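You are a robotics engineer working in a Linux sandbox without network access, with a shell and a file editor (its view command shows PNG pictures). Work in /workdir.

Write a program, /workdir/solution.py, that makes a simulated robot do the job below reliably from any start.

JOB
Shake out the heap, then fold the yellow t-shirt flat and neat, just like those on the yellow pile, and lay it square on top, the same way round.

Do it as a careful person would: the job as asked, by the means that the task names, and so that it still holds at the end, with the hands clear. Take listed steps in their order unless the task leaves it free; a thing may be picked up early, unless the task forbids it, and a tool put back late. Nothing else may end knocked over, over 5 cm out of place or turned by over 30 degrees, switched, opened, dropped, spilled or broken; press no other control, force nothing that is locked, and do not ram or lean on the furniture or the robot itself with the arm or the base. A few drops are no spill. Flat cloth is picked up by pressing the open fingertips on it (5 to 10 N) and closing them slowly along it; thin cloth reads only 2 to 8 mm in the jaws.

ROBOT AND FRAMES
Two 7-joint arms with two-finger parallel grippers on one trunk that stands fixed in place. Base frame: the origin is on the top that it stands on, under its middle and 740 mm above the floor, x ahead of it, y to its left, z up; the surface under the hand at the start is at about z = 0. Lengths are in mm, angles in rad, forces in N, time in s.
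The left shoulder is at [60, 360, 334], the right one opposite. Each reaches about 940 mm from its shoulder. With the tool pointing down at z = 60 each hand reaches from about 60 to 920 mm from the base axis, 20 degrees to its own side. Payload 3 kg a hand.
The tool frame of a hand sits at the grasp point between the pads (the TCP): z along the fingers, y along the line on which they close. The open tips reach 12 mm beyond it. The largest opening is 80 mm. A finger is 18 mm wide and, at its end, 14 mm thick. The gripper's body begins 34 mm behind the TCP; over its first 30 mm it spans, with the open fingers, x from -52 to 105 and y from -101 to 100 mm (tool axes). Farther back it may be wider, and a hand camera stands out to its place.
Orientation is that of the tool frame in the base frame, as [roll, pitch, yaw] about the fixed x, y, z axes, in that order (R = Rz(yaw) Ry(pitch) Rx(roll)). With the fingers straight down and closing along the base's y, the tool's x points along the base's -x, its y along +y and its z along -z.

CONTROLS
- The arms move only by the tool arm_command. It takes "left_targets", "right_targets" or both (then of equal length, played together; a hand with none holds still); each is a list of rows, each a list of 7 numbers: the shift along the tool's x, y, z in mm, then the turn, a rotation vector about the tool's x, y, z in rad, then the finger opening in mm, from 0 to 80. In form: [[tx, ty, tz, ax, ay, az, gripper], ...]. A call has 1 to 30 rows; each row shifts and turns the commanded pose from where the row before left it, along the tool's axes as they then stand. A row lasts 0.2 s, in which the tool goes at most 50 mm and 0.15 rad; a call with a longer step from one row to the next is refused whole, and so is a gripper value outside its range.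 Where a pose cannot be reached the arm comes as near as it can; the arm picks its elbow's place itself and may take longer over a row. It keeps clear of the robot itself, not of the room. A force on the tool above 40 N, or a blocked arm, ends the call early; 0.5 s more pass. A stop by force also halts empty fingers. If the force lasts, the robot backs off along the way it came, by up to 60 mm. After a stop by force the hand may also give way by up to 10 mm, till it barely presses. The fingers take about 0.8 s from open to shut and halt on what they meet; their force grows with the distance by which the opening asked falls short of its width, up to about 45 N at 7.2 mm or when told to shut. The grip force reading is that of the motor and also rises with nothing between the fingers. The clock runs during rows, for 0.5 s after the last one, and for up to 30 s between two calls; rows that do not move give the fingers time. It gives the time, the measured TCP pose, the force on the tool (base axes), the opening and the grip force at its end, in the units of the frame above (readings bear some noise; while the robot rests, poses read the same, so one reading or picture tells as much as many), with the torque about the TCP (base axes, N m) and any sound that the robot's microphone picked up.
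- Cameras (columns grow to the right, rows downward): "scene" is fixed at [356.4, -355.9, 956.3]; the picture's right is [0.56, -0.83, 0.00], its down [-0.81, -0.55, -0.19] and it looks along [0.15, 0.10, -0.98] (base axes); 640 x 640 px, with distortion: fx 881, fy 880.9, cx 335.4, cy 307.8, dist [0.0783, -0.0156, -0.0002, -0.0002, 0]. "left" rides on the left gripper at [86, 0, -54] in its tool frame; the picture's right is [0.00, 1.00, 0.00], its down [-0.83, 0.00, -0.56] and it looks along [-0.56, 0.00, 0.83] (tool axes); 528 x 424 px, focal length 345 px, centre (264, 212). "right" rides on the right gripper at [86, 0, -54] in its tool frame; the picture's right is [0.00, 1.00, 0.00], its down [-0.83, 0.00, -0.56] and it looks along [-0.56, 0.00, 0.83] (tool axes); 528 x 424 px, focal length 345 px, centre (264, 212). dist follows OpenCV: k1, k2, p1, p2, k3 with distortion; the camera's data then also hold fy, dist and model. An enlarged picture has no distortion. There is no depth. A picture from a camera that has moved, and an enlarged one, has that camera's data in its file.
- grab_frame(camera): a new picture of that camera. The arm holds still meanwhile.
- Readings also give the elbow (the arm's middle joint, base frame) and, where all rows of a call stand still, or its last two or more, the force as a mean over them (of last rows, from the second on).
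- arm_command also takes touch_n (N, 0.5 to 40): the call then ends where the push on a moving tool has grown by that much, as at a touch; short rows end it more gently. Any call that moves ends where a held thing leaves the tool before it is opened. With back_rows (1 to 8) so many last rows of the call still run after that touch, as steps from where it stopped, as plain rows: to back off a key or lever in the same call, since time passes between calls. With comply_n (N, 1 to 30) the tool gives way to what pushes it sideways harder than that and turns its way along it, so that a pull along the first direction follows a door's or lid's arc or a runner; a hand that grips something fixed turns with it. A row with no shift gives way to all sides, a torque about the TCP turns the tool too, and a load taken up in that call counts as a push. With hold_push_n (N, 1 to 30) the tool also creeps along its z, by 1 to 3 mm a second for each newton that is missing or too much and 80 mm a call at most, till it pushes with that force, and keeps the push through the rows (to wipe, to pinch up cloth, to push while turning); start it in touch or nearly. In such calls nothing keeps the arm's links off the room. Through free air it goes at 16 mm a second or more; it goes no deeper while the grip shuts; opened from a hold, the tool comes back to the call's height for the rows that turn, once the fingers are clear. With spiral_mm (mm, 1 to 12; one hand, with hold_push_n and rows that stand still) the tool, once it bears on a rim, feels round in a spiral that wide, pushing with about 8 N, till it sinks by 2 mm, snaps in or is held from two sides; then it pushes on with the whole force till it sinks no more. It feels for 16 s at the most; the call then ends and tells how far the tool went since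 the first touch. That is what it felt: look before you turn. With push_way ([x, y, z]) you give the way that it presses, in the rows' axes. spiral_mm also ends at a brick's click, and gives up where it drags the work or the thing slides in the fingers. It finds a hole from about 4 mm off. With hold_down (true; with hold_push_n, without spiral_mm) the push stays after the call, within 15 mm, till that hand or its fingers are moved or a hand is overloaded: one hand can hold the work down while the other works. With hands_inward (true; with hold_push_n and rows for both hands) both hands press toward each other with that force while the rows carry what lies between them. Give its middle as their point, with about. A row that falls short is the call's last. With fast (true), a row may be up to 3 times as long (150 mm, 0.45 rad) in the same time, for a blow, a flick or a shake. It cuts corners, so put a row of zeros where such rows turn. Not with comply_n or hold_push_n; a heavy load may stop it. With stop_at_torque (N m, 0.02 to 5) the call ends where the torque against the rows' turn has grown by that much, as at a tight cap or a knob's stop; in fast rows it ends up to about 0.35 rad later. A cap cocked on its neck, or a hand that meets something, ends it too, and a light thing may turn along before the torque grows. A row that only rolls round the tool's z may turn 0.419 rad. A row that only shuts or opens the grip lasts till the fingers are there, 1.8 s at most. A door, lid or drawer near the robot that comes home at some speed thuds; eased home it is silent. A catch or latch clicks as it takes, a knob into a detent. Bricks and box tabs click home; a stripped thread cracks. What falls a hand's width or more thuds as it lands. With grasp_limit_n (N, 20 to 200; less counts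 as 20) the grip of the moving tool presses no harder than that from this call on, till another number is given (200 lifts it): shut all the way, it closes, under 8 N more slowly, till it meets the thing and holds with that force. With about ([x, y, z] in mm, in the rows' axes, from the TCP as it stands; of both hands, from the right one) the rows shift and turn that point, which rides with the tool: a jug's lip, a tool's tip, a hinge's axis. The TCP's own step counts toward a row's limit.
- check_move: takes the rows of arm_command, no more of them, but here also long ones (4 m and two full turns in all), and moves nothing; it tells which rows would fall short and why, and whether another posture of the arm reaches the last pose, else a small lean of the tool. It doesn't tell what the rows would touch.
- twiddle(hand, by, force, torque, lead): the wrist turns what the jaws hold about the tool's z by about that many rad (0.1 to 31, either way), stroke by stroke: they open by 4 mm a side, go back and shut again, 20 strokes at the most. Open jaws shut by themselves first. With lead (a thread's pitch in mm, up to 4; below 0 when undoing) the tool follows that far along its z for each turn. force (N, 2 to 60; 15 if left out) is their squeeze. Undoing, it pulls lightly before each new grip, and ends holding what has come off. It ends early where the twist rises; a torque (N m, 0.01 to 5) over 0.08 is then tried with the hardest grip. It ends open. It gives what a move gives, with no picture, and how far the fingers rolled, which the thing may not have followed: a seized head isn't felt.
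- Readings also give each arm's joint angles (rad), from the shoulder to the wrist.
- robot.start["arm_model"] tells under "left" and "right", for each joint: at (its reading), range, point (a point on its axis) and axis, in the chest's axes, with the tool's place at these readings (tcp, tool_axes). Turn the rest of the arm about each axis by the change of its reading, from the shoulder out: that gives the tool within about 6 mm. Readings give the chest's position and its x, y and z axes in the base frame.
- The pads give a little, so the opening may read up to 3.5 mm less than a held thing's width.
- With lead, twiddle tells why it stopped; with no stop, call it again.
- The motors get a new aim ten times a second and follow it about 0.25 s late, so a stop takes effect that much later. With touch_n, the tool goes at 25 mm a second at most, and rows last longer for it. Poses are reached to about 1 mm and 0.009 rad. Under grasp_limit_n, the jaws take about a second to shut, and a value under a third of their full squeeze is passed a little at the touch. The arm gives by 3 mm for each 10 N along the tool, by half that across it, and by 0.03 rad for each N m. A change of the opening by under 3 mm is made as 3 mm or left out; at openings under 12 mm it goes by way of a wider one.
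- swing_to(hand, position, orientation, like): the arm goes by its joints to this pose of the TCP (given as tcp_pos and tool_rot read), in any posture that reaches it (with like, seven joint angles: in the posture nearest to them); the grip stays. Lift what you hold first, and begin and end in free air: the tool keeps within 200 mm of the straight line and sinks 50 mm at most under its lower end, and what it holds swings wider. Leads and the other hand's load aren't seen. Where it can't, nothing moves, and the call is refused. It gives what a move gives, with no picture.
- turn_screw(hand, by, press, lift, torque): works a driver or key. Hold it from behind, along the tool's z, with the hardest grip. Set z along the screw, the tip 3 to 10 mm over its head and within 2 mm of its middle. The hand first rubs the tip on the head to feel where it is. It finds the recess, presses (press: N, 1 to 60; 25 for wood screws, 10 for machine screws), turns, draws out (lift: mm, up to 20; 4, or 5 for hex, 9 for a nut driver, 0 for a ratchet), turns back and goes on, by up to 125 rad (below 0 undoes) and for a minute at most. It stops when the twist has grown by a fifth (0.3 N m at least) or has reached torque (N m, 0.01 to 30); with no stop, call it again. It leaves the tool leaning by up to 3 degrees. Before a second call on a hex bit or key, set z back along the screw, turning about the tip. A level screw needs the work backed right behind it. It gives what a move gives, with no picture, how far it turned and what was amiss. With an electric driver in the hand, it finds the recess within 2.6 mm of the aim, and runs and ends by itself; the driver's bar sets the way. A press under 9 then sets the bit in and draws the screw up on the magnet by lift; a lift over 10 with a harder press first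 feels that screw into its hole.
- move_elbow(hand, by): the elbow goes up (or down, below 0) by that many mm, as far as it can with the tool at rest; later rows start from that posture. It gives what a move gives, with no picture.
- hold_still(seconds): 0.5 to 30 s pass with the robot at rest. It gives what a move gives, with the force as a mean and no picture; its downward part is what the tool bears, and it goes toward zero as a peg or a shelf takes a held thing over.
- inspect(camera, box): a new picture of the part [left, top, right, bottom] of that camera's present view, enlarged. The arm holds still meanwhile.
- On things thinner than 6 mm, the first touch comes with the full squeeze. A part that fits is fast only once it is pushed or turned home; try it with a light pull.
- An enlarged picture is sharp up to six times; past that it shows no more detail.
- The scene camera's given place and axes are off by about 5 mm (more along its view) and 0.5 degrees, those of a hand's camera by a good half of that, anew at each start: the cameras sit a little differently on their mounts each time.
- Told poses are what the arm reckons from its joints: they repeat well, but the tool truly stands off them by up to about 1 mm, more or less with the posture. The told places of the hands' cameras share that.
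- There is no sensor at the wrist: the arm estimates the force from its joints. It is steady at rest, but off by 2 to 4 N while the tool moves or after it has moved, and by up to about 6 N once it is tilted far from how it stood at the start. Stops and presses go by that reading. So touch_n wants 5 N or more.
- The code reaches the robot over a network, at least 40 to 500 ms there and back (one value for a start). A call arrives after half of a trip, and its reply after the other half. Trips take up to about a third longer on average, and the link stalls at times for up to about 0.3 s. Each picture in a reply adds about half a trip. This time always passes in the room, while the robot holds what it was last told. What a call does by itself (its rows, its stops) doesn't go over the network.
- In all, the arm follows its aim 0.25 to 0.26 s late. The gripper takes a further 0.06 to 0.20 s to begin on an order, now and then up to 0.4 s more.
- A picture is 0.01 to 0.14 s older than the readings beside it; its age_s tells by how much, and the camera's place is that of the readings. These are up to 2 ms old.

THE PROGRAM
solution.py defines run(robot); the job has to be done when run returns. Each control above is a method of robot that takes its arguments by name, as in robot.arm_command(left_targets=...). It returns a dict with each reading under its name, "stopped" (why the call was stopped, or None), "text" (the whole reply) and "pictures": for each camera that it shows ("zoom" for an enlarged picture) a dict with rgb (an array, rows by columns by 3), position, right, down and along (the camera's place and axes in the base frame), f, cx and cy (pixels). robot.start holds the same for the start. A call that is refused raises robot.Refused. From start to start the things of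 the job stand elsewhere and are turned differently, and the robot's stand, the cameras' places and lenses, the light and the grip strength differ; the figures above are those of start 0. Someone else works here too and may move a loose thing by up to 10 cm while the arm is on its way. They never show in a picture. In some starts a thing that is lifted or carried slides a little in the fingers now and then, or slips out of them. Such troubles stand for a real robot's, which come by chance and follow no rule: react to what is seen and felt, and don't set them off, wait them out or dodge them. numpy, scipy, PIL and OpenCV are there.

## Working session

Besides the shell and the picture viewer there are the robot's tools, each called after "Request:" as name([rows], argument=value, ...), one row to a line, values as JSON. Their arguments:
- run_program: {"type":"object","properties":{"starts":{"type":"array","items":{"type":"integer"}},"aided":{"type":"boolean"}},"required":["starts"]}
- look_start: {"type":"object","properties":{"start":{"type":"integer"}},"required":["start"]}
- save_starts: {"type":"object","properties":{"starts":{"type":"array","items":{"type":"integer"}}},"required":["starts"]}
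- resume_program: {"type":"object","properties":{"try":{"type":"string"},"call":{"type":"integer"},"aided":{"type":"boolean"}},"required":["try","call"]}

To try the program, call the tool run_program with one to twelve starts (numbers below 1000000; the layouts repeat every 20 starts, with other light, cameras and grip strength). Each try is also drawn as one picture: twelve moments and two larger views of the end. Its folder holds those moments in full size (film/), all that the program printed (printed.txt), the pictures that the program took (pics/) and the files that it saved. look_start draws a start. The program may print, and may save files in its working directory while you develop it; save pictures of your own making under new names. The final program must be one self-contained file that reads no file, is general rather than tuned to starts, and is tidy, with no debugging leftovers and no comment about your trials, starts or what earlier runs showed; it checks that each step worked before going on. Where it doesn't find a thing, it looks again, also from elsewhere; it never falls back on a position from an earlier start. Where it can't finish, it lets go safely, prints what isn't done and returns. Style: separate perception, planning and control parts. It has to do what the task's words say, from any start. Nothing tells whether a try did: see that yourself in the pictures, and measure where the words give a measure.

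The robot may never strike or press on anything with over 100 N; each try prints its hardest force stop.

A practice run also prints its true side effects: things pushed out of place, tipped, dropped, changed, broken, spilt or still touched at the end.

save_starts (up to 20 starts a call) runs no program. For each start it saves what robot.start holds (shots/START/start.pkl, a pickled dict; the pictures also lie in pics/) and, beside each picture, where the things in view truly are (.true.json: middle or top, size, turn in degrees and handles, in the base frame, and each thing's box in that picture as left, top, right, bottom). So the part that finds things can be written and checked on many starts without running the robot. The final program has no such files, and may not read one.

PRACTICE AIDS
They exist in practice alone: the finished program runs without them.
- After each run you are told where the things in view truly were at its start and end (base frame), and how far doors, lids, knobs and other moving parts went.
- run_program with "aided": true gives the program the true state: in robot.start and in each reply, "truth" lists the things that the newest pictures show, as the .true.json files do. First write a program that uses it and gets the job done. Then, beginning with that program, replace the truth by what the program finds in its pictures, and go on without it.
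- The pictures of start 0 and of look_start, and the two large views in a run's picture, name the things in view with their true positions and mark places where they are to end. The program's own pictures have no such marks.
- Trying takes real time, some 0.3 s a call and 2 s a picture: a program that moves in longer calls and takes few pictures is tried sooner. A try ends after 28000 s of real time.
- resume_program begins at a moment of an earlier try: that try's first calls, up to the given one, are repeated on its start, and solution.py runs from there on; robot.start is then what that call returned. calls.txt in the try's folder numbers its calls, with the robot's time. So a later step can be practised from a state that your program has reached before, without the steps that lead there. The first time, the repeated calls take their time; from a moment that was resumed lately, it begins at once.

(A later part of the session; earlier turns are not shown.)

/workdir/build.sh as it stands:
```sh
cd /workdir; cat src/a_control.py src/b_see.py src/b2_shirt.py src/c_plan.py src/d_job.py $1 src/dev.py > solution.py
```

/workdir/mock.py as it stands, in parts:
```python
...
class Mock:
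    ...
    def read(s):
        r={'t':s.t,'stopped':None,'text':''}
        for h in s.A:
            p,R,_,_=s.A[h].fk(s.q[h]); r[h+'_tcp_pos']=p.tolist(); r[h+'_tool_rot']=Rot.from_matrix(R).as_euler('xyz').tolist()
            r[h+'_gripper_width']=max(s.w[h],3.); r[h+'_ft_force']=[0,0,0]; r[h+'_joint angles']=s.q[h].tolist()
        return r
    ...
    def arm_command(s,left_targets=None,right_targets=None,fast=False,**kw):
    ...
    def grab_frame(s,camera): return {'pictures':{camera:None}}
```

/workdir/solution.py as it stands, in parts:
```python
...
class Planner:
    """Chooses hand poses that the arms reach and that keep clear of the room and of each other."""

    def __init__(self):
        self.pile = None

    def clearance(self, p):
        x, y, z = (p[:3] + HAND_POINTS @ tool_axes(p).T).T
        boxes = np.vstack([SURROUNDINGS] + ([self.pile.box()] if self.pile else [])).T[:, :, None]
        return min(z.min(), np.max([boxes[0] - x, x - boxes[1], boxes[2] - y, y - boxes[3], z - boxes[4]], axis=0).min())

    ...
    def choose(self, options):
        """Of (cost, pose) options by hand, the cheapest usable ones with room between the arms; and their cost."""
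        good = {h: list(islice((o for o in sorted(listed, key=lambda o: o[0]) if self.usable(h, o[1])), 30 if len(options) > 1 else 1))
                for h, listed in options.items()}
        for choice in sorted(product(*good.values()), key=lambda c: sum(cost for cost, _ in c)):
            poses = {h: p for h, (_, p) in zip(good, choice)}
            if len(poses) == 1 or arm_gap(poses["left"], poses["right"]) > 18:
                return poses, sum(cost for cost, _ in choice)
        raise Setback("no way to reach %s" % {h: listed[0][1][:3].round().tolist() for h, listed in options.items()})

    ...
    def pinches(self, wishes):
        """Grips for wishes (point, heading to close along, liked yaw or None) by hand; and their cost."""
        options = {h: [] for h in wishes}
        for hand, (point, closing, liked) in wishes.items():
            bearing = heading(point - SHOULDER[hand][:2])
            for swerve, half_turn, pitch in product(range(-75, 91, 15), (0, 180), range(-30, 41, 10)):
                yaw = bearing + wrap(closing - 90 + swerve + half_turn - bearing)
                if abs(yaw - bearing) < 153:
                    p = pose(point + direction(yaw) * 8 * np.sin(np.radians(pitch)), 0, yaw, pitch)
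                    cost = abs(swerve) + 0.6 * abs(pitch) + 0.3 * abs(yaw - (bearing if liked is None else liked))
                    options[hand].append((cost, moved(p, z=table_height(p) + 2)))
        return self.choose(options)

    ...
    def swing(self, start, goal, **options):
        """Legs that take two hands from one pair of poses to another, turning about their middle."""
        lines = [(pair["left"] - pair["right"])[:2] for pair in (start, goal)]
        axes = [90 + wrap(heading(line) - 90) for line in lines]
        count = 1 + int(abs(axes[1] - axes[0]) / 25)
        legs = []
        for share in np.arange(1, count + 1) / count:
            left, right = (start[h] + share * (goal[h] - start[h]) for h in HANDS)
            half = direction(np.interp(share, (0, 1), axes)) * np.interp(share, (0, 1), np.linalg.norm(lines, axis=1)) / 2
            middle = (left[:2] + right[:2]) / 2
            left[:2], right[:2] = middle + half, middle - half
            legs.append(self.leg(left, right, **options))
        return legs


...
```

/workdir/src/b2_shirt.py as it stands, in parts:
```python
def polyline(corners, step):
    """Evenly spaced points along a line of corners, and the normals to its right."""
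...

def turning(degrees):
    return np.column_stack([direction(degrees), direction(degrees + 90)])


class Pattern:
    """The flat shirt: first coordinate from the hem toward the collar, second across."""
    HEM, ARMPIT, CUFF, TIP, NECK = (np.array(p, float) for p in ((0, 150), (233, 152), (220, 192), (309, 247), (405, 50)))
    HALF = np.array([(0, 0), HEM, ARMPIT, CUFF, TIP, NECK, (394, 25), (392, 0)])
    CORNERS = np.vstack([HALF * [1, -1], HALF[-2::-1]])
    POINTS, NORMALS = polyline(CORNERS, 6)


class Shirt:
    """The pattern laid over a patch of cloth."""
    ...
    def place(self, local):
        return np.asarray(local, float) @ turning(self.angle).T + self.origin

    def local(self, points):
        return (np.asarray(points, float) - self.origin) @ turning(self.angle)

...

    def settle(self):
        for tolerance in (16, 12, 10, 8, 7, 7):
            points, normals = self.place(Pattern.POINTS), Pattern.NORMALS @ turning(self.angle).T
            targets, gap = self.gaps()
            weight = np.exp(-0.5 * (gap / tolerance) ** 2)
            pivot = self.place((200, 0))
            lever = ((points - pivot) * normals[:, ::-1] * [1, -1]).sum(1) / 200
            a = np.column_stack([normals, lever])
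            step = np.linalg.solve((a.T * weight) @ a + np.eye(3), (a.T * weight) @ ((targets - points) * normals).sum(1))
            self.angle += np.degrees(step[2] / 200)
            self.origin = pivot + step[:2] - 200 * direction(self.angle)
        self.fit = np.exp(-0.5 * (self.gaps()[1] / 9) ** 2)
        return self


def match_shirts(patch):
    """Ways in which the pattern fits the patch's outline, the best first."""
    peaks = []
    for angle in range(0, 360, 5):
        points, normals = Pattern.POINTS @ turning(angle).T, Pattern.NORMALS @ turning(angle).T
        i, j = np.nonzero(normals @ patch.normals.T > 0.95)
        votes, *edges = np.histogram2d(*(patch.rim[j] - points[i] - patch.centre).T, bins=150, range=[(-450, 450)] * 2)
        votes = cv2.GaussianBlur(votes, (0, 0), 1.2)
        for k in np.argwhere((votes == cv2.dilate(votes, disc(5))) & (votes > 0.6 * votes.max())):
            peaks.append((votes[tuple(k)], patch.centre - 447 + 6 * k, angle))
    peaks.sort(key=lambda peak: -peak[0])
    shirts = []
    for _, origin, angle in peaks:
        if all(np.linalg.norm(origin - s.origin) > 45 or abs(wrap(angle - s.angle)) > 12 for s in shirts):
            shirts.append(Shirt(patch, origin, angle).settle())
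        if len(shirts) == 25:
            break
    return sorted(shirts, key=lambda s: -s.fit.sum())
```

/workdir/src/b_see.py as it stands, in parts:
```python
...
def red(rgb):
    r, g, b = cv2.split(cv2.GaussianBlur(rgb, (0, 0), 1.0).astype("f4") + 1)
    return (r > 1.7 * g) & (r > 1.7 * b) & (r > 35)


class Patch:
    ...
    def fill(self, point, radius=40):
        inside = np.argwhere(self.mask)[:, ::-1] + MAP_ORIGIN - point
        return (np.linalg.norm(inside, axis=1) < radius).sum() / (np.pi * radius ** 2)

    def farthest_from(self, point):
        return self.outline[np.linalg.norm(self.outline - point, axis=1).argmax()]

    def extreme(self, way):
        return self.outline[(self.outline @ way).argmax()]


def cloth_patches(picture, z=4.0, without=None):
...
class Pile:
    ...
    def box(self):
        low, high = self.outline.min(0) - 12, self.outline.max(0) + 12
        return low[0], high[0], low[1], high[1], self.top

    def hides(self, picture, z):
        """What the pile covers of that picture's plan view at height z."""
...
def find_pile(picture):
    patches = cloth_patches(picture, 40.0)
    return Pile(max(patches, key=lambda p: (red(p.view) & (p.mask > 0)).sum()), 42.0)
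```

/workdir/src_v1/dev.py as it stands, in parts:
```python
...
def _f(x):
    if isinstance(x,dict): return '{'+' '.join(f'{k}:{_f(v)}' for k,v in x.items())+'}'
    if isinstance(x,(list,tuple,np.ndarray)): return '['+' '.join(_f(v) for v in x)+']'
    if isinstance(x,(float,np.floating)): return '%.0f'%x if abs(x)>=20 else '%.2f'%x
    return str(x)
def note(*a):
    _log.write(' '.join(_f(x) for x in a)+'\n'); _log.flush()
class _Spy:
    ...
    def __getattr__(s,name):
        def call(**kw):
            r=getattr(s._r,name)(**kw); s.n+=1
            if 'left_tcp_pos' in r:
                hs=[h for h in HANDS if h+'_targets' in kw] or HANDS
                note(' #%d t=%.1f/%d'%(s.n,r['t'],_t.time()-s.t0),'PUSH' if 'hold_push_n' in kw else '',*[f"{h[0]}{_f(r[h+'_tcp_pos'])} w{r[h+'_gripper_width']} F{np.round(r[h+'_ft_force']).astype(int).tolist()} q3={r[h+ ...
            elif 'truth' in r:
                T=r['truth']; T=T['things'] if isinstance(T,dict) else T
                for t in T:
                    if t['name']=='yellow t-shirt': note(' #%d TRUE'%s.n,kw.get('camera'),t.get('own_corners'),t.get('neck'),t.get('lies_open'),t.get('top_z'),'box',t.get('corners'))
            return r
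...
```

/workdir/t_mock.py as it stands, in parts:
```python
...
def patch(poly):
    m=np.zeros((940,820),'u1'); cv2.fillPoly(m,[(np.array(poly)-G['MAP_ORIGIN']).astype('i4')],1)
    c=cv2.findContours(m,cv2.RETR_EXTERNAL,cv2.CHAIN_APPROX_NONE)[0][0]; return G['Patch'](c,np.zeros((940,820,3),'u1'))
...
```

```bash
cd /workdir; cp -r src src_v2; cat > src/a_control.py <<'E'
from itertools import product

import cv2
import numpy as np
from scipy.optimize import minimize
from scipy.spatial.transform import Rotation

HANDS = ("left", "right")
SHOULDER = {"left": np.array([60.0, 360.0, 334.0]), "right": np.array([60.0, -360.0, 334.0])}
FINGERS_DOWN = np.diag([-1.0, 1.0, -1.0])


class Setback(Exception):
    """A step did not work; the hands let go and the shirt is looked at anew."""


def norm(v):
    return np.linalg.norm(v, axis=-1)


def unit(v):
    v = np.asarray(v, float)
    return v / np.maximum(norm(v), 1e-9)[..., None]


def heading(v):
    return float(np.degrees(np.arctan2(v[1], v[0])))


def direction(degrees):
    return np.array([np.cos(np.radians(degrees)), np.sin(np.radians(degrees))])


def left_of(v):
    return np.array([-v[1], v[0]])


def turning(degrees):
    return np.column_stack([direction(degrees), direction(degrees + 90)])


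def wrap(degrees, period=360.0):
    return (degrees + period / 2) % period - period / 2


def pose(xy, z, yaw, pitch=0.0, roll=0.0):
    """A hand's pose. With all angles 0 the fingers point down, close along y and the camera is on
    the -x side; pitch leans the fingers toward the camera's side, roll toward the hand's left."""
    return np.array([xy[0], xy[1], z, yaw, pitch, roll], float)


def moved(p, x=0.0, y=0.0, z=0.0):
    return p + [x, y, z, 0, 0, 0]


def tool_axes(p):
    return Rotation.from_euler("ZYX", p[..., 3:], degrees=True).as_matrix() @ FINGERS_DOWN


def table_height(p):
    """The height of the TCP at which the fingertips, leaning as in this pose, meet the bare table."""
    lean = np.radians(p[4])
    return 12.3 * np.cos(lean) + 9 * abs(np.sin(lean))


class Arms:
    """Moves the hands through poses and keeps their last readings."""

    def __init__(self, robot):
        self.robot = robot
        self.readings = robot.start
        self.opening = {h: 80.0 if self.width(h) > 20 else 0.0 for h in HANDS}
        self.angles = {h: np.zeros(3) for h in HANDS}
        self._read_angles()

    def _read_angles(self):
        for hand in HANDS:
            axes = Rotation.from_euler("xyz", self.readings[hand + "_tool_rot"]).as_matrix()
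            angles = Rotation.from_matrix(axes @ FINGERS_DOWN).as_euler("ZYX", degrees=True)
            angles[0] = self.angles[hand][0] + wrap(angles[0] - self.angles[hand][0])
            self.angles[hand] = angles

    def width(self, hand):
        return self.readings[hand + "_gripper_width"]

    def pose(self, hand):
        return np.array([*self.readings[hand + "_tcp_pos"], *self.angles[hand]])

    def poses(self, hands=HANDS):
        return {h: self.pose(h) for h in hands}

    def _send(self, rows, **options):
        self.readings = self.robot.arm_command(**{h + "_targets": r for h, r in rows.items()}, **options)
        for hand in rows:
            self.opening[hand] = rows[hand][-1][6]
        if self.readings["stopped"]:
            self._read_angles()
            raise Setback(self.readings["stopped"])

    def play(self, tracks, openings):
        """Runs the hands along tracks, which hold one pose for each row."""
        for first in range(0, len(next(iter(tracks.values()))), 30):
            rows, goals = {}, {}
            for h, track in tracks.items():
                poses = np.vstack([self.pose(h), track[first:first + 30]])
                back = tool_axes(poses[:-1]).transpose(0, 2, 1)
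                shifts = (back @ np.diff(poses[:, :3], axis=0)[:, :, None])[:, :, 0]
                turns = Rotation.from_matrix(back @ tool_axes(poses[1:])).as_rotvec()
                rows[h] = np.column_stack([shifts, turns, openings[h][first:first + 30]])
                goals[h], self.angles[h] = poses[-1], poses[-1, 3:]
            fast = any(norm(r[:, :3]).max() > 49.9 or norm(r[:, 3:6]).max() > 0.149 for r in rows.values())
            self._send({h: r.tolist() for h, r in rows.items()}, **({"fast": True} if fast else {}))
            for h, goal in goals.items():
                off = Rotation.from_euler("xyz", self.readings[h + "_tool_rot"]).inv() * Rotation.from_matrix(tool_axes(goal))
                if norm(self.pose(h)[:3] - goal[:3]) > 15 or off.magnitude() > 0.06:
                    self._read_angles()
                    raise Setback("the %s hand fell short" % h)

    def restore_posture(self, hand, goal, joints):
        """Brings an arm whose elbow has drifted back to these joint angles."""
        if np.abs(np.subtract(self.readings[hand + "_joint angles"], joints)).max() > 0.35:
            try:
                self.readings = self.robot.swing_to(hand=hand, position=goal[:3].tolist(), like=joints,
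                                                    orientation=Rotation.from_matrix(tool_axes(goal)).as_euler("xyz").tolist())
            except self.robot.Refused:
                return
            self.angles[hand] = goal[3:]
            self._read_angles()

    def pinch(self, grips, push=6.0):
        """Presses the open fingertips, which stand just over these poses, on the cloth and closes them along it."""
        def still(opening, lift=0):
            return [0, 0, -lift, 0, 0, 0, opening]

        opening = self.opening[next(iter(grips))]
        self._send({h: [still(opening)] * 5 for h in grips}, hold_push_n=push)
        bare = [h for h in grips if self.pose(h)[2] < table_height(grips[h]) + 1.2]
        pressed = [h for h in grips if h not in bare]
        if bare:
            self._send({h: [still(opening, 3), still(0)] for h in bare})
        if pressed:
            try:
                self._send({h: [still(opening / 2), still(0)] for h in pressed}, hold_push_n=push)
            except Setback:
                self._send({h: [still(0, 1), still(0)] for h in pressed})
        self.check_hold(grips)

    def check_hold(self, hands):
        for hand in hands:
            if self.width(hand) < 1.0:
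                raise Setback("nothing in the %s hand" % hand)

    def picture(self, camera):
        return self.robot.grab_frame(camera=camera)["pictures"][camera]
E
cat > src/c_plan.py <<'E'


# ---------------------------------------------------------------- planning

SURVEY = pose((430, -240), 500, 0, 34)
PARK = pose((480, 230), 420, -30)
POSTURES = {"left": [0.3, -0.3, 0.0, 2.15, 0.0, 1.3, -0.2], "right": [0.1, -0.17, 0.1, 1.77, 0.15, 2.1, 0.25]}
# What stands round the free part of the table: x from, x to, y from, y to, height.
SURROUNDINGS = np.array([(740, 900, -900, 400, 900), (528, 740, -175, 250, 40), (542, 740, -175, 250, 80),
                         (557, 740, -175, 250, 130), (575, 740, -175, 250, 270), (105, 370, 28, 260, 28),
                         (-100, 95, 45, 260, 110), (-60, 55, -55, 55, 900), (450, 640, -740, -525, 52),
                         (-60, 135, -440, -280, 400)], float)
# The corners of a hand's body, then its fingertips; and balls (x, y, z, radius) that fill hand and wrist. Tool axes.
HAND_POINTS = np.array([(x, y, z) for z in (-34, -80) for x, y in ((105, 25), (105, -25), (32, 100), (32, -100), (-32, 100),
                                                                    (-32, -100), (-52, 0), (0, 50), (0, -50))]
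                       + [(0, 34, 10), (0, -34, 10)], float)
HAND_BALLS = np.array([(0, 0, -260, 42), (0, 0, -207, 45), (0, 0, -160, 47), (0, 0, -115, 42), (0, -68, -66, 30),
                       (0, 0, -66, 40), (0, 68, -66, 30), (82, 0, -56, 24)], float)
UPPER_ARM, FOREARM = 326.0, 393.0
TRAVEL_HEIGHT = 300.0


def on_tool(poses, points):
    return poses[:, None, :3] + points @ tool_axes(poses).transpose(0, 2, 1)


def arm_shape(hand, poses):
    """For each pose: how far the wrist is from the shoulder, and balls that stand for the arm with its elbow up."""
    shoulder, fingers = SHOULDER[hand], tool_axes(poses)[:, :, 2]
    flange = poses[:, :3] - 207 * fingers
    radial = unit((flange - shoulder) * [1, 1, 0])
    out = unit(radial - (radial * fingers).sum(1)[:, None] * fingers)
    wrist = flange - 88 * out
    span, way = norm(wrist - shoulder)[:, None], unit(wrist - shoulder)
    part = np.clip((UPPER_ARM ** 2 - FOREARM ** 2 + span ** 2) / (2 * span), -UPPER_ARM, UPPER_ARM)
    elbow = shoulder + part * way + np.sqrt(UPPER_ARM ** 2 - part ** 2) * unit([0, 0, 1] - way[:, 2:] * way)
    side = 70 * np.cross([0, 0, 1], radial)
    links = np.concatenate([np.linspace(shoulder - side, shoulder + side, 3, axis=1), np.linspace(shoulder, elbow, 4, axis=1)[:, 1:],
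                            np.linspace(elbow, wrist, 6, axis=1)[:, 1:], (wrist + 90 * np.cross(out, fingers))[:, None],
                            on_tool(poses, HAND_BALLS[:, :3])], axis=1)
    return span[:, 0], links


ARM_RADII = np.array([62] * 6 + [58, 55, 52, 50, 50, 50] + list(HAND_BALLS[:, 3]))


def arm_gap(left, right):
    return (norm(left[..., :, None, :] - right[..., None, :, :]) - ARM_RADII[:, None] - ARM_RADII).min((-1, -2))


class Planner:
    """Chooses hand poses that the arms reach and that keep clear of the room and of each other.
    A strain is how much of a safety margin a pose uses up; at 1 nothing of it is left."""

    def __init__(self):
        self.pile = None

    def own_strain(self, hand, poses):
        span, links = arm_shape(hand, poses)
        x, y, z = on_tool(poses, HAND_POINTS).transpose(2, 0, 1)
        boxes = np.vstack([SURROUNDINGS] + ([self.pile.box()] if self.pile else [])).T[:, :, None, None]
        room = np.max([boxes[0] - x, x - boxes[1], boxes[2] - y, y - boxes[3], z - boxes[4]], axis=0).min((0, 2))
        room = np.minimum(room, z[:, :-2].min(1))
        return np.maximum(0, np.column_stack([(275 - span) / 45, (span - 675) / 32, (12 - room) / 13])), links

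    @staticmethod
    def pair_strain(left, right):
        return np.maximum(0, (50 - arm_gap(left, right)) / 45)

    def pinches(self, wishes):
        """Grips for wishes (point, heading to close along, liked yaw or None) by hand; and their cost."""
        best = {}
        for hand, (point, closing, liked) in wishes.items():
            bearing = heading(point - SHOULDER[hand][:2])
            poses, costs = [], []
            for swerve, half_turn, pitch in product(range(-75, 91, 15), (0, 180), range(-36, 37, 6)):
                yaw = bearing + wrap(closing - 90 + swerve + half_turn - bearing)
                if abs(yaw - bearing) < 153:
                    p = pose(point + direction(yaw) * 8 * np.sin(np.radians(pitch)), 0, yaw, pitch)
                    poses.append(moved(p, z=table_height(p) + 2))
                    costs.append(abs(swerve) + 0.5 * abs(pitch) + 0.3 * abs(yaw - (bearing if liked is None else liked)))
            strain, links = self.own_strain(hand, np.array(poses))
            costs = costs + 80 * (strain ** 2).sum(1) + 1000 * (strain.max(1) > 1)
            order = np.argsort(costs)[:50]
            best[hand] = np.array(poses)[order], costs[order], links[order]
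        if len(best) == 2:
            strain = self.pair_strain(best["left"][2][:, None], best["right"][2][None])
            costs = best["left"][1][:, None] + best["right"][1] + 80 * strain ** 2 + 1000 * (strain > 1)
            picks = dict(zip(HANDS, np.unravel_index(costs.argmin(), costs.shape)))
        else:
            picks = {h: 0 for h in best}
        if costs.min() > 1000:
            raise Setback("no way to reach %s" % [np.round(wish[0]).tolist() for wish in wishes.values()])
        return {h: best[h][0][k] for h, k in picks.items()}, costs.min()

    def tracks(self, now, opening, legs):
        """Poses and finger openings, row by row, for legs: poses by hand, with 'speed' in mm/s,
        'rows' at least, 'open' in mm and 'exact' where the hands may not lean to make room."""
        hands = [h for h in HANDS if any(h in leg for leg in legs)]
        track, openings, exact = {h: [now[h]] for h in HANDS}, {h: [opening[h]] for h in hands}, []
        for leg in legs:
            change = {h: leg[h] - track[h][-1] if h in leg else np.zeros(6) for h in HANDS}
            step = leg.get("speed", 240.0) * 0.2
            turn = np.clip(step / 6, 8, 18)
            count = int(np.ceil(max(leg.get("rows", 1), *(max(norm(c[:3]) / step, norm(c[3:]) / turn) for c in change.values()))))
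            for h in HANDS:
                track[h] += [track[h][-1] + change[h] * k / count for k in range(1, count + 1)]
            for h in hands:
                openings[h] += [leg["open"] if h in leg and "open" in leg else openings[h][-1]] * count
            exact += [False] * (count - 1) + [leg.get("exact", False)]
        return self.leant({h: np.array(t[1:]) for h, t in track.items()}, hands, np.array(exact)), {h: o[1:] for h, o in openings.items()}

    def leant(self, track, hands, exact):
        """The tracks of these hands, leant smoothly and no more than reach and room call for."""
        shape = (len(exact), len(hands), 2)
        resting = {h: arm_shape(h, track[h])[1] for h in HANDS if h not in hands}

        def poses(leans):
            return {h: track[h] + np.pad(leans[:, k], ((0, 0), (4, 0))) for k, h in enumerate(hands)}

        def strains(leans):
            own = {h: self.own_strain(h, p) for h, p in poses(leans).items()}
            links = dict(resting, **{h: o[1] for h, o in own.items()})
            return np.column_stack([o[0] for o in own.values()] + [self.pair_strain(links["left"], links["right"])])

        def cost(flat):
            leans = flat.reshape(shape)
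            strain = 4000 * (strains(leans) ** 2).sum(1)
            nudges = 0.02 * np.eye(2 * len(hands)).reshape(-1, *shape[1:])
            slope = np.column_stack([(4000 * (strains(leans + n) ** 2).sum(1) - strain) / 0.02 for n in nudges]).reshape(shape)
            steps = np.diff(leans, axis=0, prepend=0)
            slope += 2 * leans - 2 * 15 * np.diff(steps, axis=0, append=0)
            return strain.sum() + (leans ** 2).sum() + 15 * (steps ** 2).sum(), slope.ravel()

        leans = np.zeros(shape)
        if strains(leans)[~exact].any():
            limits = np.repeat(np.where(exact, 0.0, 55.0), 2 * len(hands))
            leans = minimize(cost, leans.ravel(), jac=True, method="L-BFGS-B", bounds=list(zip(-limits, limits)),
                             options=dict(maxiter=40, ftol=1e-4)).x.reshape(shape)
        worst = strains(leans)
        note('  plan', len(exact), 'strain', worst.max(0), 'at', worst.max(1).argmax(), 'lean', np.abs(leans).max((0, 2)))
        if worst[2:].max(initial=0) > 1.3:
            raise Setback("no room for the arms")
        return poses(leans)

    @staticmethod
    def route(hand, start, goal, **options):
        """Legs that take a hand round its shoulder to a pose, turning early."""
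        centre = SHOULDER[hand][:2]
        polar = np.array([[heading(p[:2] - centre), norm(p[:2] - centre)] for p in (start, goal)])
        legs = []
        for share in (1 / 3, 2 / 3, 1):
            bearing, radius = polar[0] + share * (polar[1] - polar[0])
            p = start + min(1, 1.5 * share) * (goal - start)
            p[:2] = centre + radius * direction(bearing)
            legs.append({hand: p, "speed": 600, **options})
        return legs

    @staticmethod
    def swing(start, goal, **options):
        """Legs that take two hands from one pair of poses to another, turning about their middle."""
        lines = np.array([(pair["left"] - pair["right"])[:2] for pair in (start, goal)])
        axes = [90 + wrap(heading(line) - 90) for line in lines]
        count = 1 + int(abs(axes[1] - axes[0]) / 20)
        legs = []
        for share in np.arange(1, count + 1) / count:
            left, right = (start[h] + share * (goal[h] - start[h]) for h in HANDS)
            half = direction(np.interp(share, (0, 1), axes)) * np.interp(share, (0, 1), norm(lines)) / 2
            middle = (left[:2] + right[:2]) / 2
            left[:2], right[:2] = middle + half, middle - half
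            legs.append(dict(left=left, right=right, **options))
        return legs
E
python - <<'E'
s=open('src/b2_shirt.py').read()
a=s.index('def turning'); b=s.index('class Pattern')
s=s[:a]+s[b:]
a=s.index('def match_shirts')
s=s[:a].rstrip()+'''

    def edge(self, across, end):
        """Where the cloth really ends toward the collar (end 1) or the hem (end -1), at this distance from the middle."""
        rim = self.local(self.patch.outline)
        along = rim[abs(rim[:, 1] - across) < 5, 0]
        if not len(along):
            raise Setback("the shirt's edge is not where it should be")
        return end * (end * along).max()

    def quality(self, part):
        return float(self.fit[part].mean())


def find_shirt(patch, guess, part, slack=70, twist=20):
    """The best fit near a guess of that part of the pattern's outline."""
    shirts = []
    for angle in guess.angle + np.arange(-twist, twist + 1, 4):
        pivot = guess.place((200, 0))
        points = (Pattern.POINTS[part] - (200, 0)) @ turning(angle).T + pivot
        i, j = np.nonzero(Pattern.NORMALS[part] @ turning(angle).T @ patch.normals.T > 0.95)
        votes, xs, ys = np.histogram2d(*(patch.rim[j] - points[i]).T, bins=slack // 2, range=[(-slack, slack)] * 2)
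        x, y = np.unravel_index(cv2.GaussianBlur(votes, (0, 0), 1.5).argmax(), votes.shape)
        shirts.append(Shirt(patch, pivot + (xs[x] + 2, ys[y] + 2) - 200 * direction(angle), angle).settle(part))
    return max(shirts, key=lambda shirt: shirt.quality(part))
'''
s=s.replace('def settle(self):','def settle(self, part):').replace('weight = np.exp(-0.5 * (gap / tolerance) ** 2)','weight = np.exp(-0.5 * (gap / tolerance) ** 2) * part')
s=s.replace("    POINTS, NORMALS = polyline(CORNERS, 6)\n","    POINTS, NORMALS = polyline(CORNERS, 6)\n    FAR_PART = POINTS[:, 1] < 60\n")
open('src/b2_shirt.py','w').write(s)
E
cat > src/d_job.py <<'E'


LAY = Shirt(None, (440, -358), 124)
FOLD = 92.0
PILE_VIEW = pose((250, -550), 380, 0, 34)


def shaking(leg, stroke, times):
    low = {h: moved(leg[h], z=-stroke) for h in HANDS if h in leg}
    high = {h: leg[h] for h in low}
    return [dict(low, speed=745), low, dict(high, speed=745), high] * times


def raised(poses, z, **options):
    return dict({h: moved(p, z=z) for h, p in poses.items()}, **options)


class Job:
    def __init__(self, robot):
        self.arms = Arms(robot)
        self.plan = Planner()

    def move(self, *legs):
        self.arms.play(*self.plan.tracks(self.arms.poses(), self.arms.opening, legs))

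    def rising(self):
        low = {h: pose(p, TRAVEL_HEIGHT, p[3]) for h, p in self.arms.poses().items() if p[2] < TRAVEL_HEIGHT - 20}
        return ([dict(low, speed=550)] if low else []), dict(self.arms.poses(), **low)

    def view_from(self, place):
        legs, now = self.rising()
        for hand, goal in (("left", PARK), ("right", place)):
            if norm(now[hand] - goal) > 8:
                legs += self.plan.route(hand, now[hand], goal, open=80)
        self.move(*legs, dict(right=place, exact=True))
        self.arms.restore_posture("left", PARK, POSTURES["left"])
        if place is SURVEY:
            self.arms.restore_posture("right", SURVEY, POSTURES["right"])
        return self.arms.picture("right")

    def survey(self, name=''):
        picture = self.view_from(SURVEY)
        patches = cloth_patches(picture, without=self.plan.pile.hides(picture, 4.0))
        if not patches:
            raise Setback("no shirt in view")
        cloth = max(patches, key=lambda p: p.area)
        note('look', name, 'area', cloth.area, 'red', (red(cloth.view) & (cloth.mask > 0)).sum())
        return cloth

    def look_at_pile(self):
        self.plan.pile = pile = find_pile(self.view_from(PILE_VIEW))
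        note('pile', pile.centre, pile.heading, pile.size)

    def take(self, wishes, opening=40.0, push=6.0, over=0.0):
        grips, cost = self.plan.pinches(wishes)
        note('grips', grips, cost)
        legs, now = self.rising()
        for hand in reversed([h for h in HANDS if h in grips]):
            legs += self.plan.route(hand, now[hand], moved(grips[hand], z=TRAVEL_HEIGHT), open=opening)
        self.move(*legs, raised(grips, 90, speed=550), raised(grips, 30 + over, exact=True), raised(grips, 6 + over, exact=True))
        self.arms.pinch(grips, push)
        return grips

    def let_go(self, hands, opening=30.0):
        here = self.arms.poses(hands)
        self.move(dict(here, open=opening, exact=True), raised(here, 40, exact=True), raised(here, 85))

    @staticmethod
    def tip_wish(cloth, tip, inset=20):
        inward = cloth.inward(tip)
        return tip + inset * inward, heading(inward) + 90, None

    def hang_and_lay(self, wish):
        grips = self.take({"right": wish})
        top = dict(right=pose((340, -130), 640, 35, -10), speed=500)
        end = np.array([560.0, -430.0])
        way = direction(127)
        self.move(raised(grips, 220, speed=400), top, *shaking(top, 145, 2))
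        start = pose(end + 500 * way, 530, 35, 0)
        self.move(dict(right=start, speed=300), dict(right=start, rows=2),
                  dict(right=pose(end + 40 * way, 40, 0, 0), speed=300), dict(right=pose(end, 25, 0, 0)))
        self.arms.check_hold(["right"])
        self.let_go(["right"], 40)

    def spread(self, wishes):
        """Lifts by two points, shakes, and lays the cloth down trailing away from the robot."""
        grips = self.take(wishes)
        line = (grips["left"] - grips["right"])[:2]
        axis, span = 90 + wrap(heading(line) - 90), min(norm(line), 485)
        end, out, half = np.array([262.0, -232.0]), direction(23), direction(113) * span / 2
        yaw = dict(left=np.clip(grips["left"][3] + 113 - axis, -110, -20), right=np.clip(grips["right"][3] + 113 - axis, -70, 110))

        def pair(ahead, z, **options):
            return dict(left=pose(end + ahead * out + half, z, yaw["left"]), right=pose(end + ahead * out - half, z, yaw["right"]), **options)

        top, lifted = pair(150, 450), raised(grips, 180, speed=350)
        self.move(lifted, *self.plan.swing(lifted, top, speed=350), *shaking(top, 120, 2))
        self.move(pair(295, 320), pair(295, 320, rows=2), pair(100, 127), pair(0, 30))
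        self.arms.check_hold(HANDS)
        self.let_go(HANDS, 40)

    def line_lay(self, shoulder, hem, hem_across):
        """Hangs the shirt from a line between a shoulder and the hem, and lays it turned over, that side folded on top."""
        axis = 90 + wrap(heading(shoulder - hem) - 90)
        grips = self.take(dict(left=(shoulder, axis + 90, axis - 180), right=(hem, axis + 90, axis - 180)))
        yaw = {h: grips[h][3] + LAY.angle - axis for h in HANDS}
        span = np.clip(norm(shoulder - hem), 325, 370) + (0, 4)[VAR % 2]
        note('line', yaw, norm(shoulder - hem))

        def pair(z, left, right, roll=0.0, **options):
            along = np.sqrt(span ** 2 - (left - right) ** 2)
            return dict(left=pose(LAY.place((15 + along, left)), z, yaw["left"], 0, roll * np.cos(np.radians(yaw["left"] - LAY.angle + 180))),
                        right=pose(LAY.place((15, right)), z, yaw["right"]), **options)

        top, lifted = pair(530, -110, -110), raised(grips, 180, speed=350)
        self.move(lifted, *self.plan.swing(lifted, top, speed=350), *shaking(top, 120, 2))
        self.move(pair(400, -285, -165), pair(400, -285, -165, rows=3), pair(355, -280, -165), pair(305, -225, -160), pair(245, -160, hem_across - 245))
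        self.arms.picture("left")
        self.move(pair(125, -35, hem_across - 128, 10), pair(50, FOLD - 40, hem_across - 40, 18), pair(24, FOLD, hem_across, 18, speed=150))
        self.arms.check_hold(HANDS)
        self.let_go(HANDS)

    def fold_over(self, wishes, hinge, across, opening=40.0, land=24):
        """Turns what the hands pinch over a line, given by a point and the way from it to the grips."""
        grips = self.take(wishes, opening)
        radius = {h: (grips[h][:2] - hinge) @ across for h in HANDS}
        legs = []
        for a in np.radians([15, 30, 45, 60, 75, 90, 105, 120, 135, 150, 162, 172, 180]):
            leg = {}
            for h in HANDS:
                r = radius[h] - 9 * a / np.pi
                p = leg[h] = grips[h].copy()
                p[:2] += across * (r * np.cos(a) - radius[h])
                p[2] += 0.88 * r * np.sin(a) + (land - 14) * a / np.pi
                p[4] *= max(0, 1 - a / 1.5)
            legs.append(dict(leg, speed=260))
        self.move(*legs, dict(legs[-1]))
        self.arms.check_hold(HANDS)
        self.let_go(HANDS)

    def carry(self, packet, angle):
        u = direction(angle)
        along = (packet.outline - packet.centre) @ u
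        across = (packet.outline - packet.centre) @ left_of(u)
        middle = (across[along < -40].max() + across[along < -40].min()) / 2
        edge = along[abs(across - middle) < 12].min()
        note('packet', along.max() - edge, across.max() - across.min())
        point = packet.centre + u * (edge + 14) + left_of(u) * middle
        grip = self.take({"right": (point, angle, angle - 90)}, 60, 8, 6)["right"]
        L = 200
        self.move(dict(left=pose((420, 170), 330, -90, -30), speed=400))
        legs = [dict(right=moved(grip, *(u * L * (1 - np.cos(a))), L * np.sin(a))) for a in np.radians([20, 45, 70, 90])]
        self.move(*legs, raised(legs[-1], 60), dict(right=pose((400, -200), 280, 180), speed=150), dict(right=pose((400, -200), 280, 180), rows=3))
        self.arms.picture("left")
        end = np.array([420., -350.])
        p = lambda s, z, roll=0, **o: dict(right=pose(end + (0, s), z, 160 if s < 100 else 180, 0, roll), **o)
        p = lambda s, z, roll=0, **o: dict(right=pose(end + direction(70) * s, z, 160, 0, roll), **o)
        self.move(p(L + 10, L + 50), p(L + 10, L + 50, rows=3), p(L - 20, L + 5, speed=150), p(L * .45, L * .62, -15, speed=150), p(20, 55, -22, speed=150), p(0, 32, -22, speed=100))
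        self.let_go(["right"], 40)
        self.survey('carried')

    def run(self):
        global VAR
        VAR = int(abs(self.arms.pose('left')[0]) * 10) % 6
        note('variant', VAR)
        self.move(dict({h: moved(p, z=max(0, 370 - p[2])) for h, p in self.arms.poses().items()}, speed=500))
        self.look_at_pile()
        for attempt in range(2):
            try:
                return self.attempt()
            except Setback as e:
                note('SETBACK', str(e)[:120])
                self.let_go(HANDS, 40)

    def open_out(self):
        cloth = self.survey('heap')
        hull = cv2.convexHull(cloth.outline.astype("f4"))
        def merit(p):
            try:
                return cloth.fill(p) * 200 + self.plan.pinches({"right": self.tip_wish(cloth, p)})[1] * 0.5
            except Setback:
                return np.inf
        tip = min(cv2.approxPolyDP(hull, 6, True)[:, 0], key=merit)
        for k in range(7):
            self.hang_and_lay(self.tip_wish(cloth, tip))
            cloth = self.survey('cone')
            apex = cloth.extreme(direction(-55))
            tip = cloth.farthest_from(apex)
            length = norm(tip - apex)
            note('length', length, apex, tip)
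            if length < 455:
                continue
            self.spread({"left": self.tip_wish(cloth, tip), "right": self.tip_wish(cloth, apex)})
            cloth = self.survey('diag')
            tip, corner = (cloth.extreme(direction(a)) for a in (113, -67))
            angle = heading(tip - corner) - 52
            guess = Shirt(cloth, corner - turning(angle) @ (0, -150), angle)
            part = Pattern.FAR_PART & (Pattern.POINTS[:, 0] > 5)
            shirt = find_shirt(cloth, guess, part, 50, 16)
            note('diag fit', shirt.origin, shirt.angle, shirt.quality(part), 'guess', guess.origin, guess.angle, 'third', cloth.extreme(direction(23)))
            if shirt.quality(part) > 0.5:
                return shirt, corner + 22 * cloth.inward(corner)
        raise Setback("not opened")

    def attempt(self):
        shirt, hem = self.open_out()
        cloth = shirt.patch
        face_up = (red(cloth.view) & (cloth.mask > 0)).sum() > 300
        hem_across = 135
        for k in range(5):
            self.line_lay(shirt.place((shirt.edge(-FOLD, 1) - 16, -FOLD)), hem, hem_across)
            cloth = self.survey('line')
            shirt = find_shirt(cloth, LAY, Pattern.FAR_PART)
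            face_up = not face_up or (red(cloth.view) & (cloth.mask > 0)).sum() > 100
            note('fit', shirt.origin, shirt.angle, shirt.quality(Pattern.FAR_PART), 'face up', face_up)
            if shirt.quality(Pattern.FAR_PART) < 0.35:
                raise Setback('not flat')
            if k and not face_up:
                break
            hem, hem_across = shirt.place((shirt.edge(-FOLD, -1) + 16, -FOLD)), FOLD
        rim = shirt.local(cloth.outline)
        near = [rim[abs(rim[:, 0] - a) < 15, 1].max() for a in (40, 120, 200, 280, 350)]
        note('near edge', near)
        line = np.clip((np.mean(near) - 184 - FOLD) / 2, -100, -80)
        axes = turning(shirt.angle)
        corner = cloth.extreme(axes @ unit((-1, -1))) + axes @ (15, 14)
        tip = cloth.extreme(axes @ unit((0.35, -1))) + axes @ (-12, 14)
        self.fold_over(dict(left=(tip, shirt.angle + 90, shirt.angle - 180), right=(corner, shirt.angle + 90, shirt.angle - 180)), shirt.place((0, line)), direction(shirt.angle - 90))
        cloth = self.survey('strip')
        rim = shirt.local(cloth.outline)
        note('strip', [(rim[abs(rim[:, 0] - a) < 15, 1].min(), rim[abs(rim[:, 0] - a) < 15, 1].max()) for a in (40, 120, 200, 280, 350)], rim[:, 0].min(), rim[:, 0].max())
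        far_corner = cloth.extreme(axes @ (-1, -1)) + axes @ (14, 16)
        near_corner = cloth.extreme(axes @ (-1, 1)) + axes @ (14, -16)
        top = rim[:, 0].max()
        self.fold_over(dict(left=(far_corner, shirt.angle, shirt.angle - 270), right=(near_corner, shirt.angle, shirt.angle - 90)),
                       shirt.place((top - 210, 0)), -direction(shirt.angle), land=30)
        packet = self.survey('packet')
        self.carry(packet, shirt.angle)


def run(robot):
    Job(robot).run()
E
python - <<'E'
s=open('/workdir/src/dev.py').read()
s=s.replace(""" q3={r[h+'_joint angles'][2]:.1f}\"""",""" q3={r[h+'_joint angles'][2]:.1f} e{_f(r[h+'_elbow'])}\"""")
s=s.replace("'PUSH' if 'hold_push_n' in kw else ''","'PUSH' if 'hold_push_n' in kw else '' if name=='arm_command' else name")
open('/workdir/src/dev.py','w').write(s)
E
cat mock.py t_mock.py
```

```text
"""Kinematics-only stand-in for the robot, to check paths offline."""
import numpy as np,kin,copy
from scipy.spatial.transform import Rotation as Rot
def segd(a,b,c,d):
    s=np.linspace(0,1,9)[:,None]; P=a+(b-a)*s; Q=c+(d-c)*s
    return np.linalg.norm(P[:,None]-Q[None],axis=2).min()
class Mock:
    class Refused(Exception): pass
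    def __init__(s,pics=None,verbose=True):
        s.A={'left':kin.L,'right':kin.Rr}; s.q={h:a.q0.copy() for h,a in s.A.items()}; s.w={h:80. for h in s.A}; s.t=0
        s.cmd={h:s.A[h].fk(s.q[h])[:2] for h in s.A}; s.start=s.read(); s.pics=pics; s.verbose=verbose; s.bad=0
    def read(s):
        r={'t':s.t,'stopped':None,'text':''}
        for h in s.A:
            p,R,_,_=s.A[h].fk(s.q[h]); r[h+'_tcp_pos']=p.tolist(); r[h+'_tool_rot']=Rot.from_matrix(R).as_euler('xyz').tolist()
            r[h+'_gripper_width']=max(s.w[h],3.); r[h+'_ft_force']=[0,0,0]; r[h+'_joint angles']=s.q[h].tolist()
        return r
    def caps(s,h):
        p,R,P,_=s.A[h].fk(s.q[h]); z=R[:,2]
        return [(P[0]*[1,1,0],P[0],80),(P[0],P[3],75),(P[3],P[4],55),(P[4],p-207*z,48),(p-230*z,p-100*z,45),(p-66*z-70*R[:,1],p-66*z+70*R[:,1],34),(p-60*z,p-60*z+85*R[:,0],25)]
    def arm_command(s,left_targets=None,right_targets=None,fast=False,**kw):
        T={h:t for h,t in(('left',left_targets),('right',right_targets)) if t}; n=len(next(iter(T.values()))); assert n<=30
        err={h:0 for h in T}; mar={h:(9,0) for h in T}; gap=(1e9,); own={h:1e9 for h in T}; jump=0
        for i in range(n):
            for h in T:
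                r=T[h][i]; k=3 if fast else 1
                assert np.linalg.norm(r[:3])<=50*k and np.linalg.norm(r[3:6])<=.15*k and 0<=r[6]<=80,r
                p,R=s.cmd[h]; p=p+R@r[:3]; R=R@Rot.from_rotvec(r[3:6]).as_matrix(); s.cmd[h]=(p,R); s.w[h]=r[6]
                q0=s.q[h]; s.q[h],ep,er=s.A[h].ik(p,R,s.q[h],25); err[h]=max(err[h],ep,er*200); jump=max(jump,np.abs(s.q[h]-q0).max())
                m=np.minimum(s.q[h]-s.A[h].lim[:,0],s.A[h].lim[:,1]-s.q[h]); mar[h]=min(mar[h],(round(m.min(),2),int(m.argmin())+1))
                C=s.caps(h); own[h]=min(own[h],min(segd(a[0],a[1],b[0],b[1])-a[2]-b[2] for a in C[:2] for b in C[4:]))
            Cl,Cr=s.caps('left'),s.caps('right')
            gap=min(gap,min((round(segd(a[0],a[1],b[0],b[1])-a[2]-b[2]),i,ia,ib) for ia,a in enumerate(Cl) for ib,b in enumerate(Cr)))
        s.t+=n*.2+.5
        flag=max(err.values())>3 or min(m[0] for m in mar.values())<0.05 or gap[0]<12 or min(own.values())<20
        s.bad+=flag
        if s.verbose or flag: print('BAD ' if flag else '    ','t=%.1f'%s.t,n,{h[0]:(s.cmd[h][0].round().astype(int).tolist(),'err %.0f'%err[h],'mar %.2f j%d'%mar[h],'own %.0f'%own[h],'q3 %.1f'%s.q[h][2]) for h in T},'gap',gap,'jump %.2f'%jump)
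        return s.read()
    def grab_frame(s,camera): return {'pictures':{camera:None}}
import numpy as np,cv2,mock,os,sys
os.system('sh build.sh'); os.chdir('/tmp')
G={}; exec(open('/workdir/solution.py').read(),G)
def patch(poly):
    m=np.zeros((940,820),'u1'); cv2.fillPoly(m,[(np.array(poly)-G['MAP_ORIGIN']).astype('i4')],1)
    c=cv2.findContours(m,cv2.RETR_EXTERNAL,cv2.CHAIN_APPROX_NONE)[0][0]; return G['Patch'](c,np.zeros((940,820,3),'u1'))
L=G['LAY']; C=G['Pattern'].CORNERS
side=L.place(np.minimum(C,[999,90])); strip=L.place(np.clip(C,[-9,-90],[999,90])); pack=L.place(np.clip(C,[190,-90],[999,90]))
for diag,pc in (([(175,25),(355,-455),(500,-230),(550,-240),(430,-120)],(250,-575)),([(175,25),(355,-455),(450,-220),(480,-50),(400,-30)],(102,-556))):
  seq=[[(214,-361),(305,-461),(426,-356),(342,-251)],[(572,-446),(380,-100),(270,-20),(200,-100)],diag,side,strip,pack]
  it=iter(seq); G['cloth_patches']=lambda p,**k:[patch(next(it))]
  P=G['Pile'](patch(np.array(pc)+[(-109,-88),(109,-88),(109,88),(-109,88)]),42.); P.hides=lambda *a:None; G['find_pile']=lambda p:P
  G['_run'](mock.Mock(verbose=len(sys.argv)>1)); print()
```

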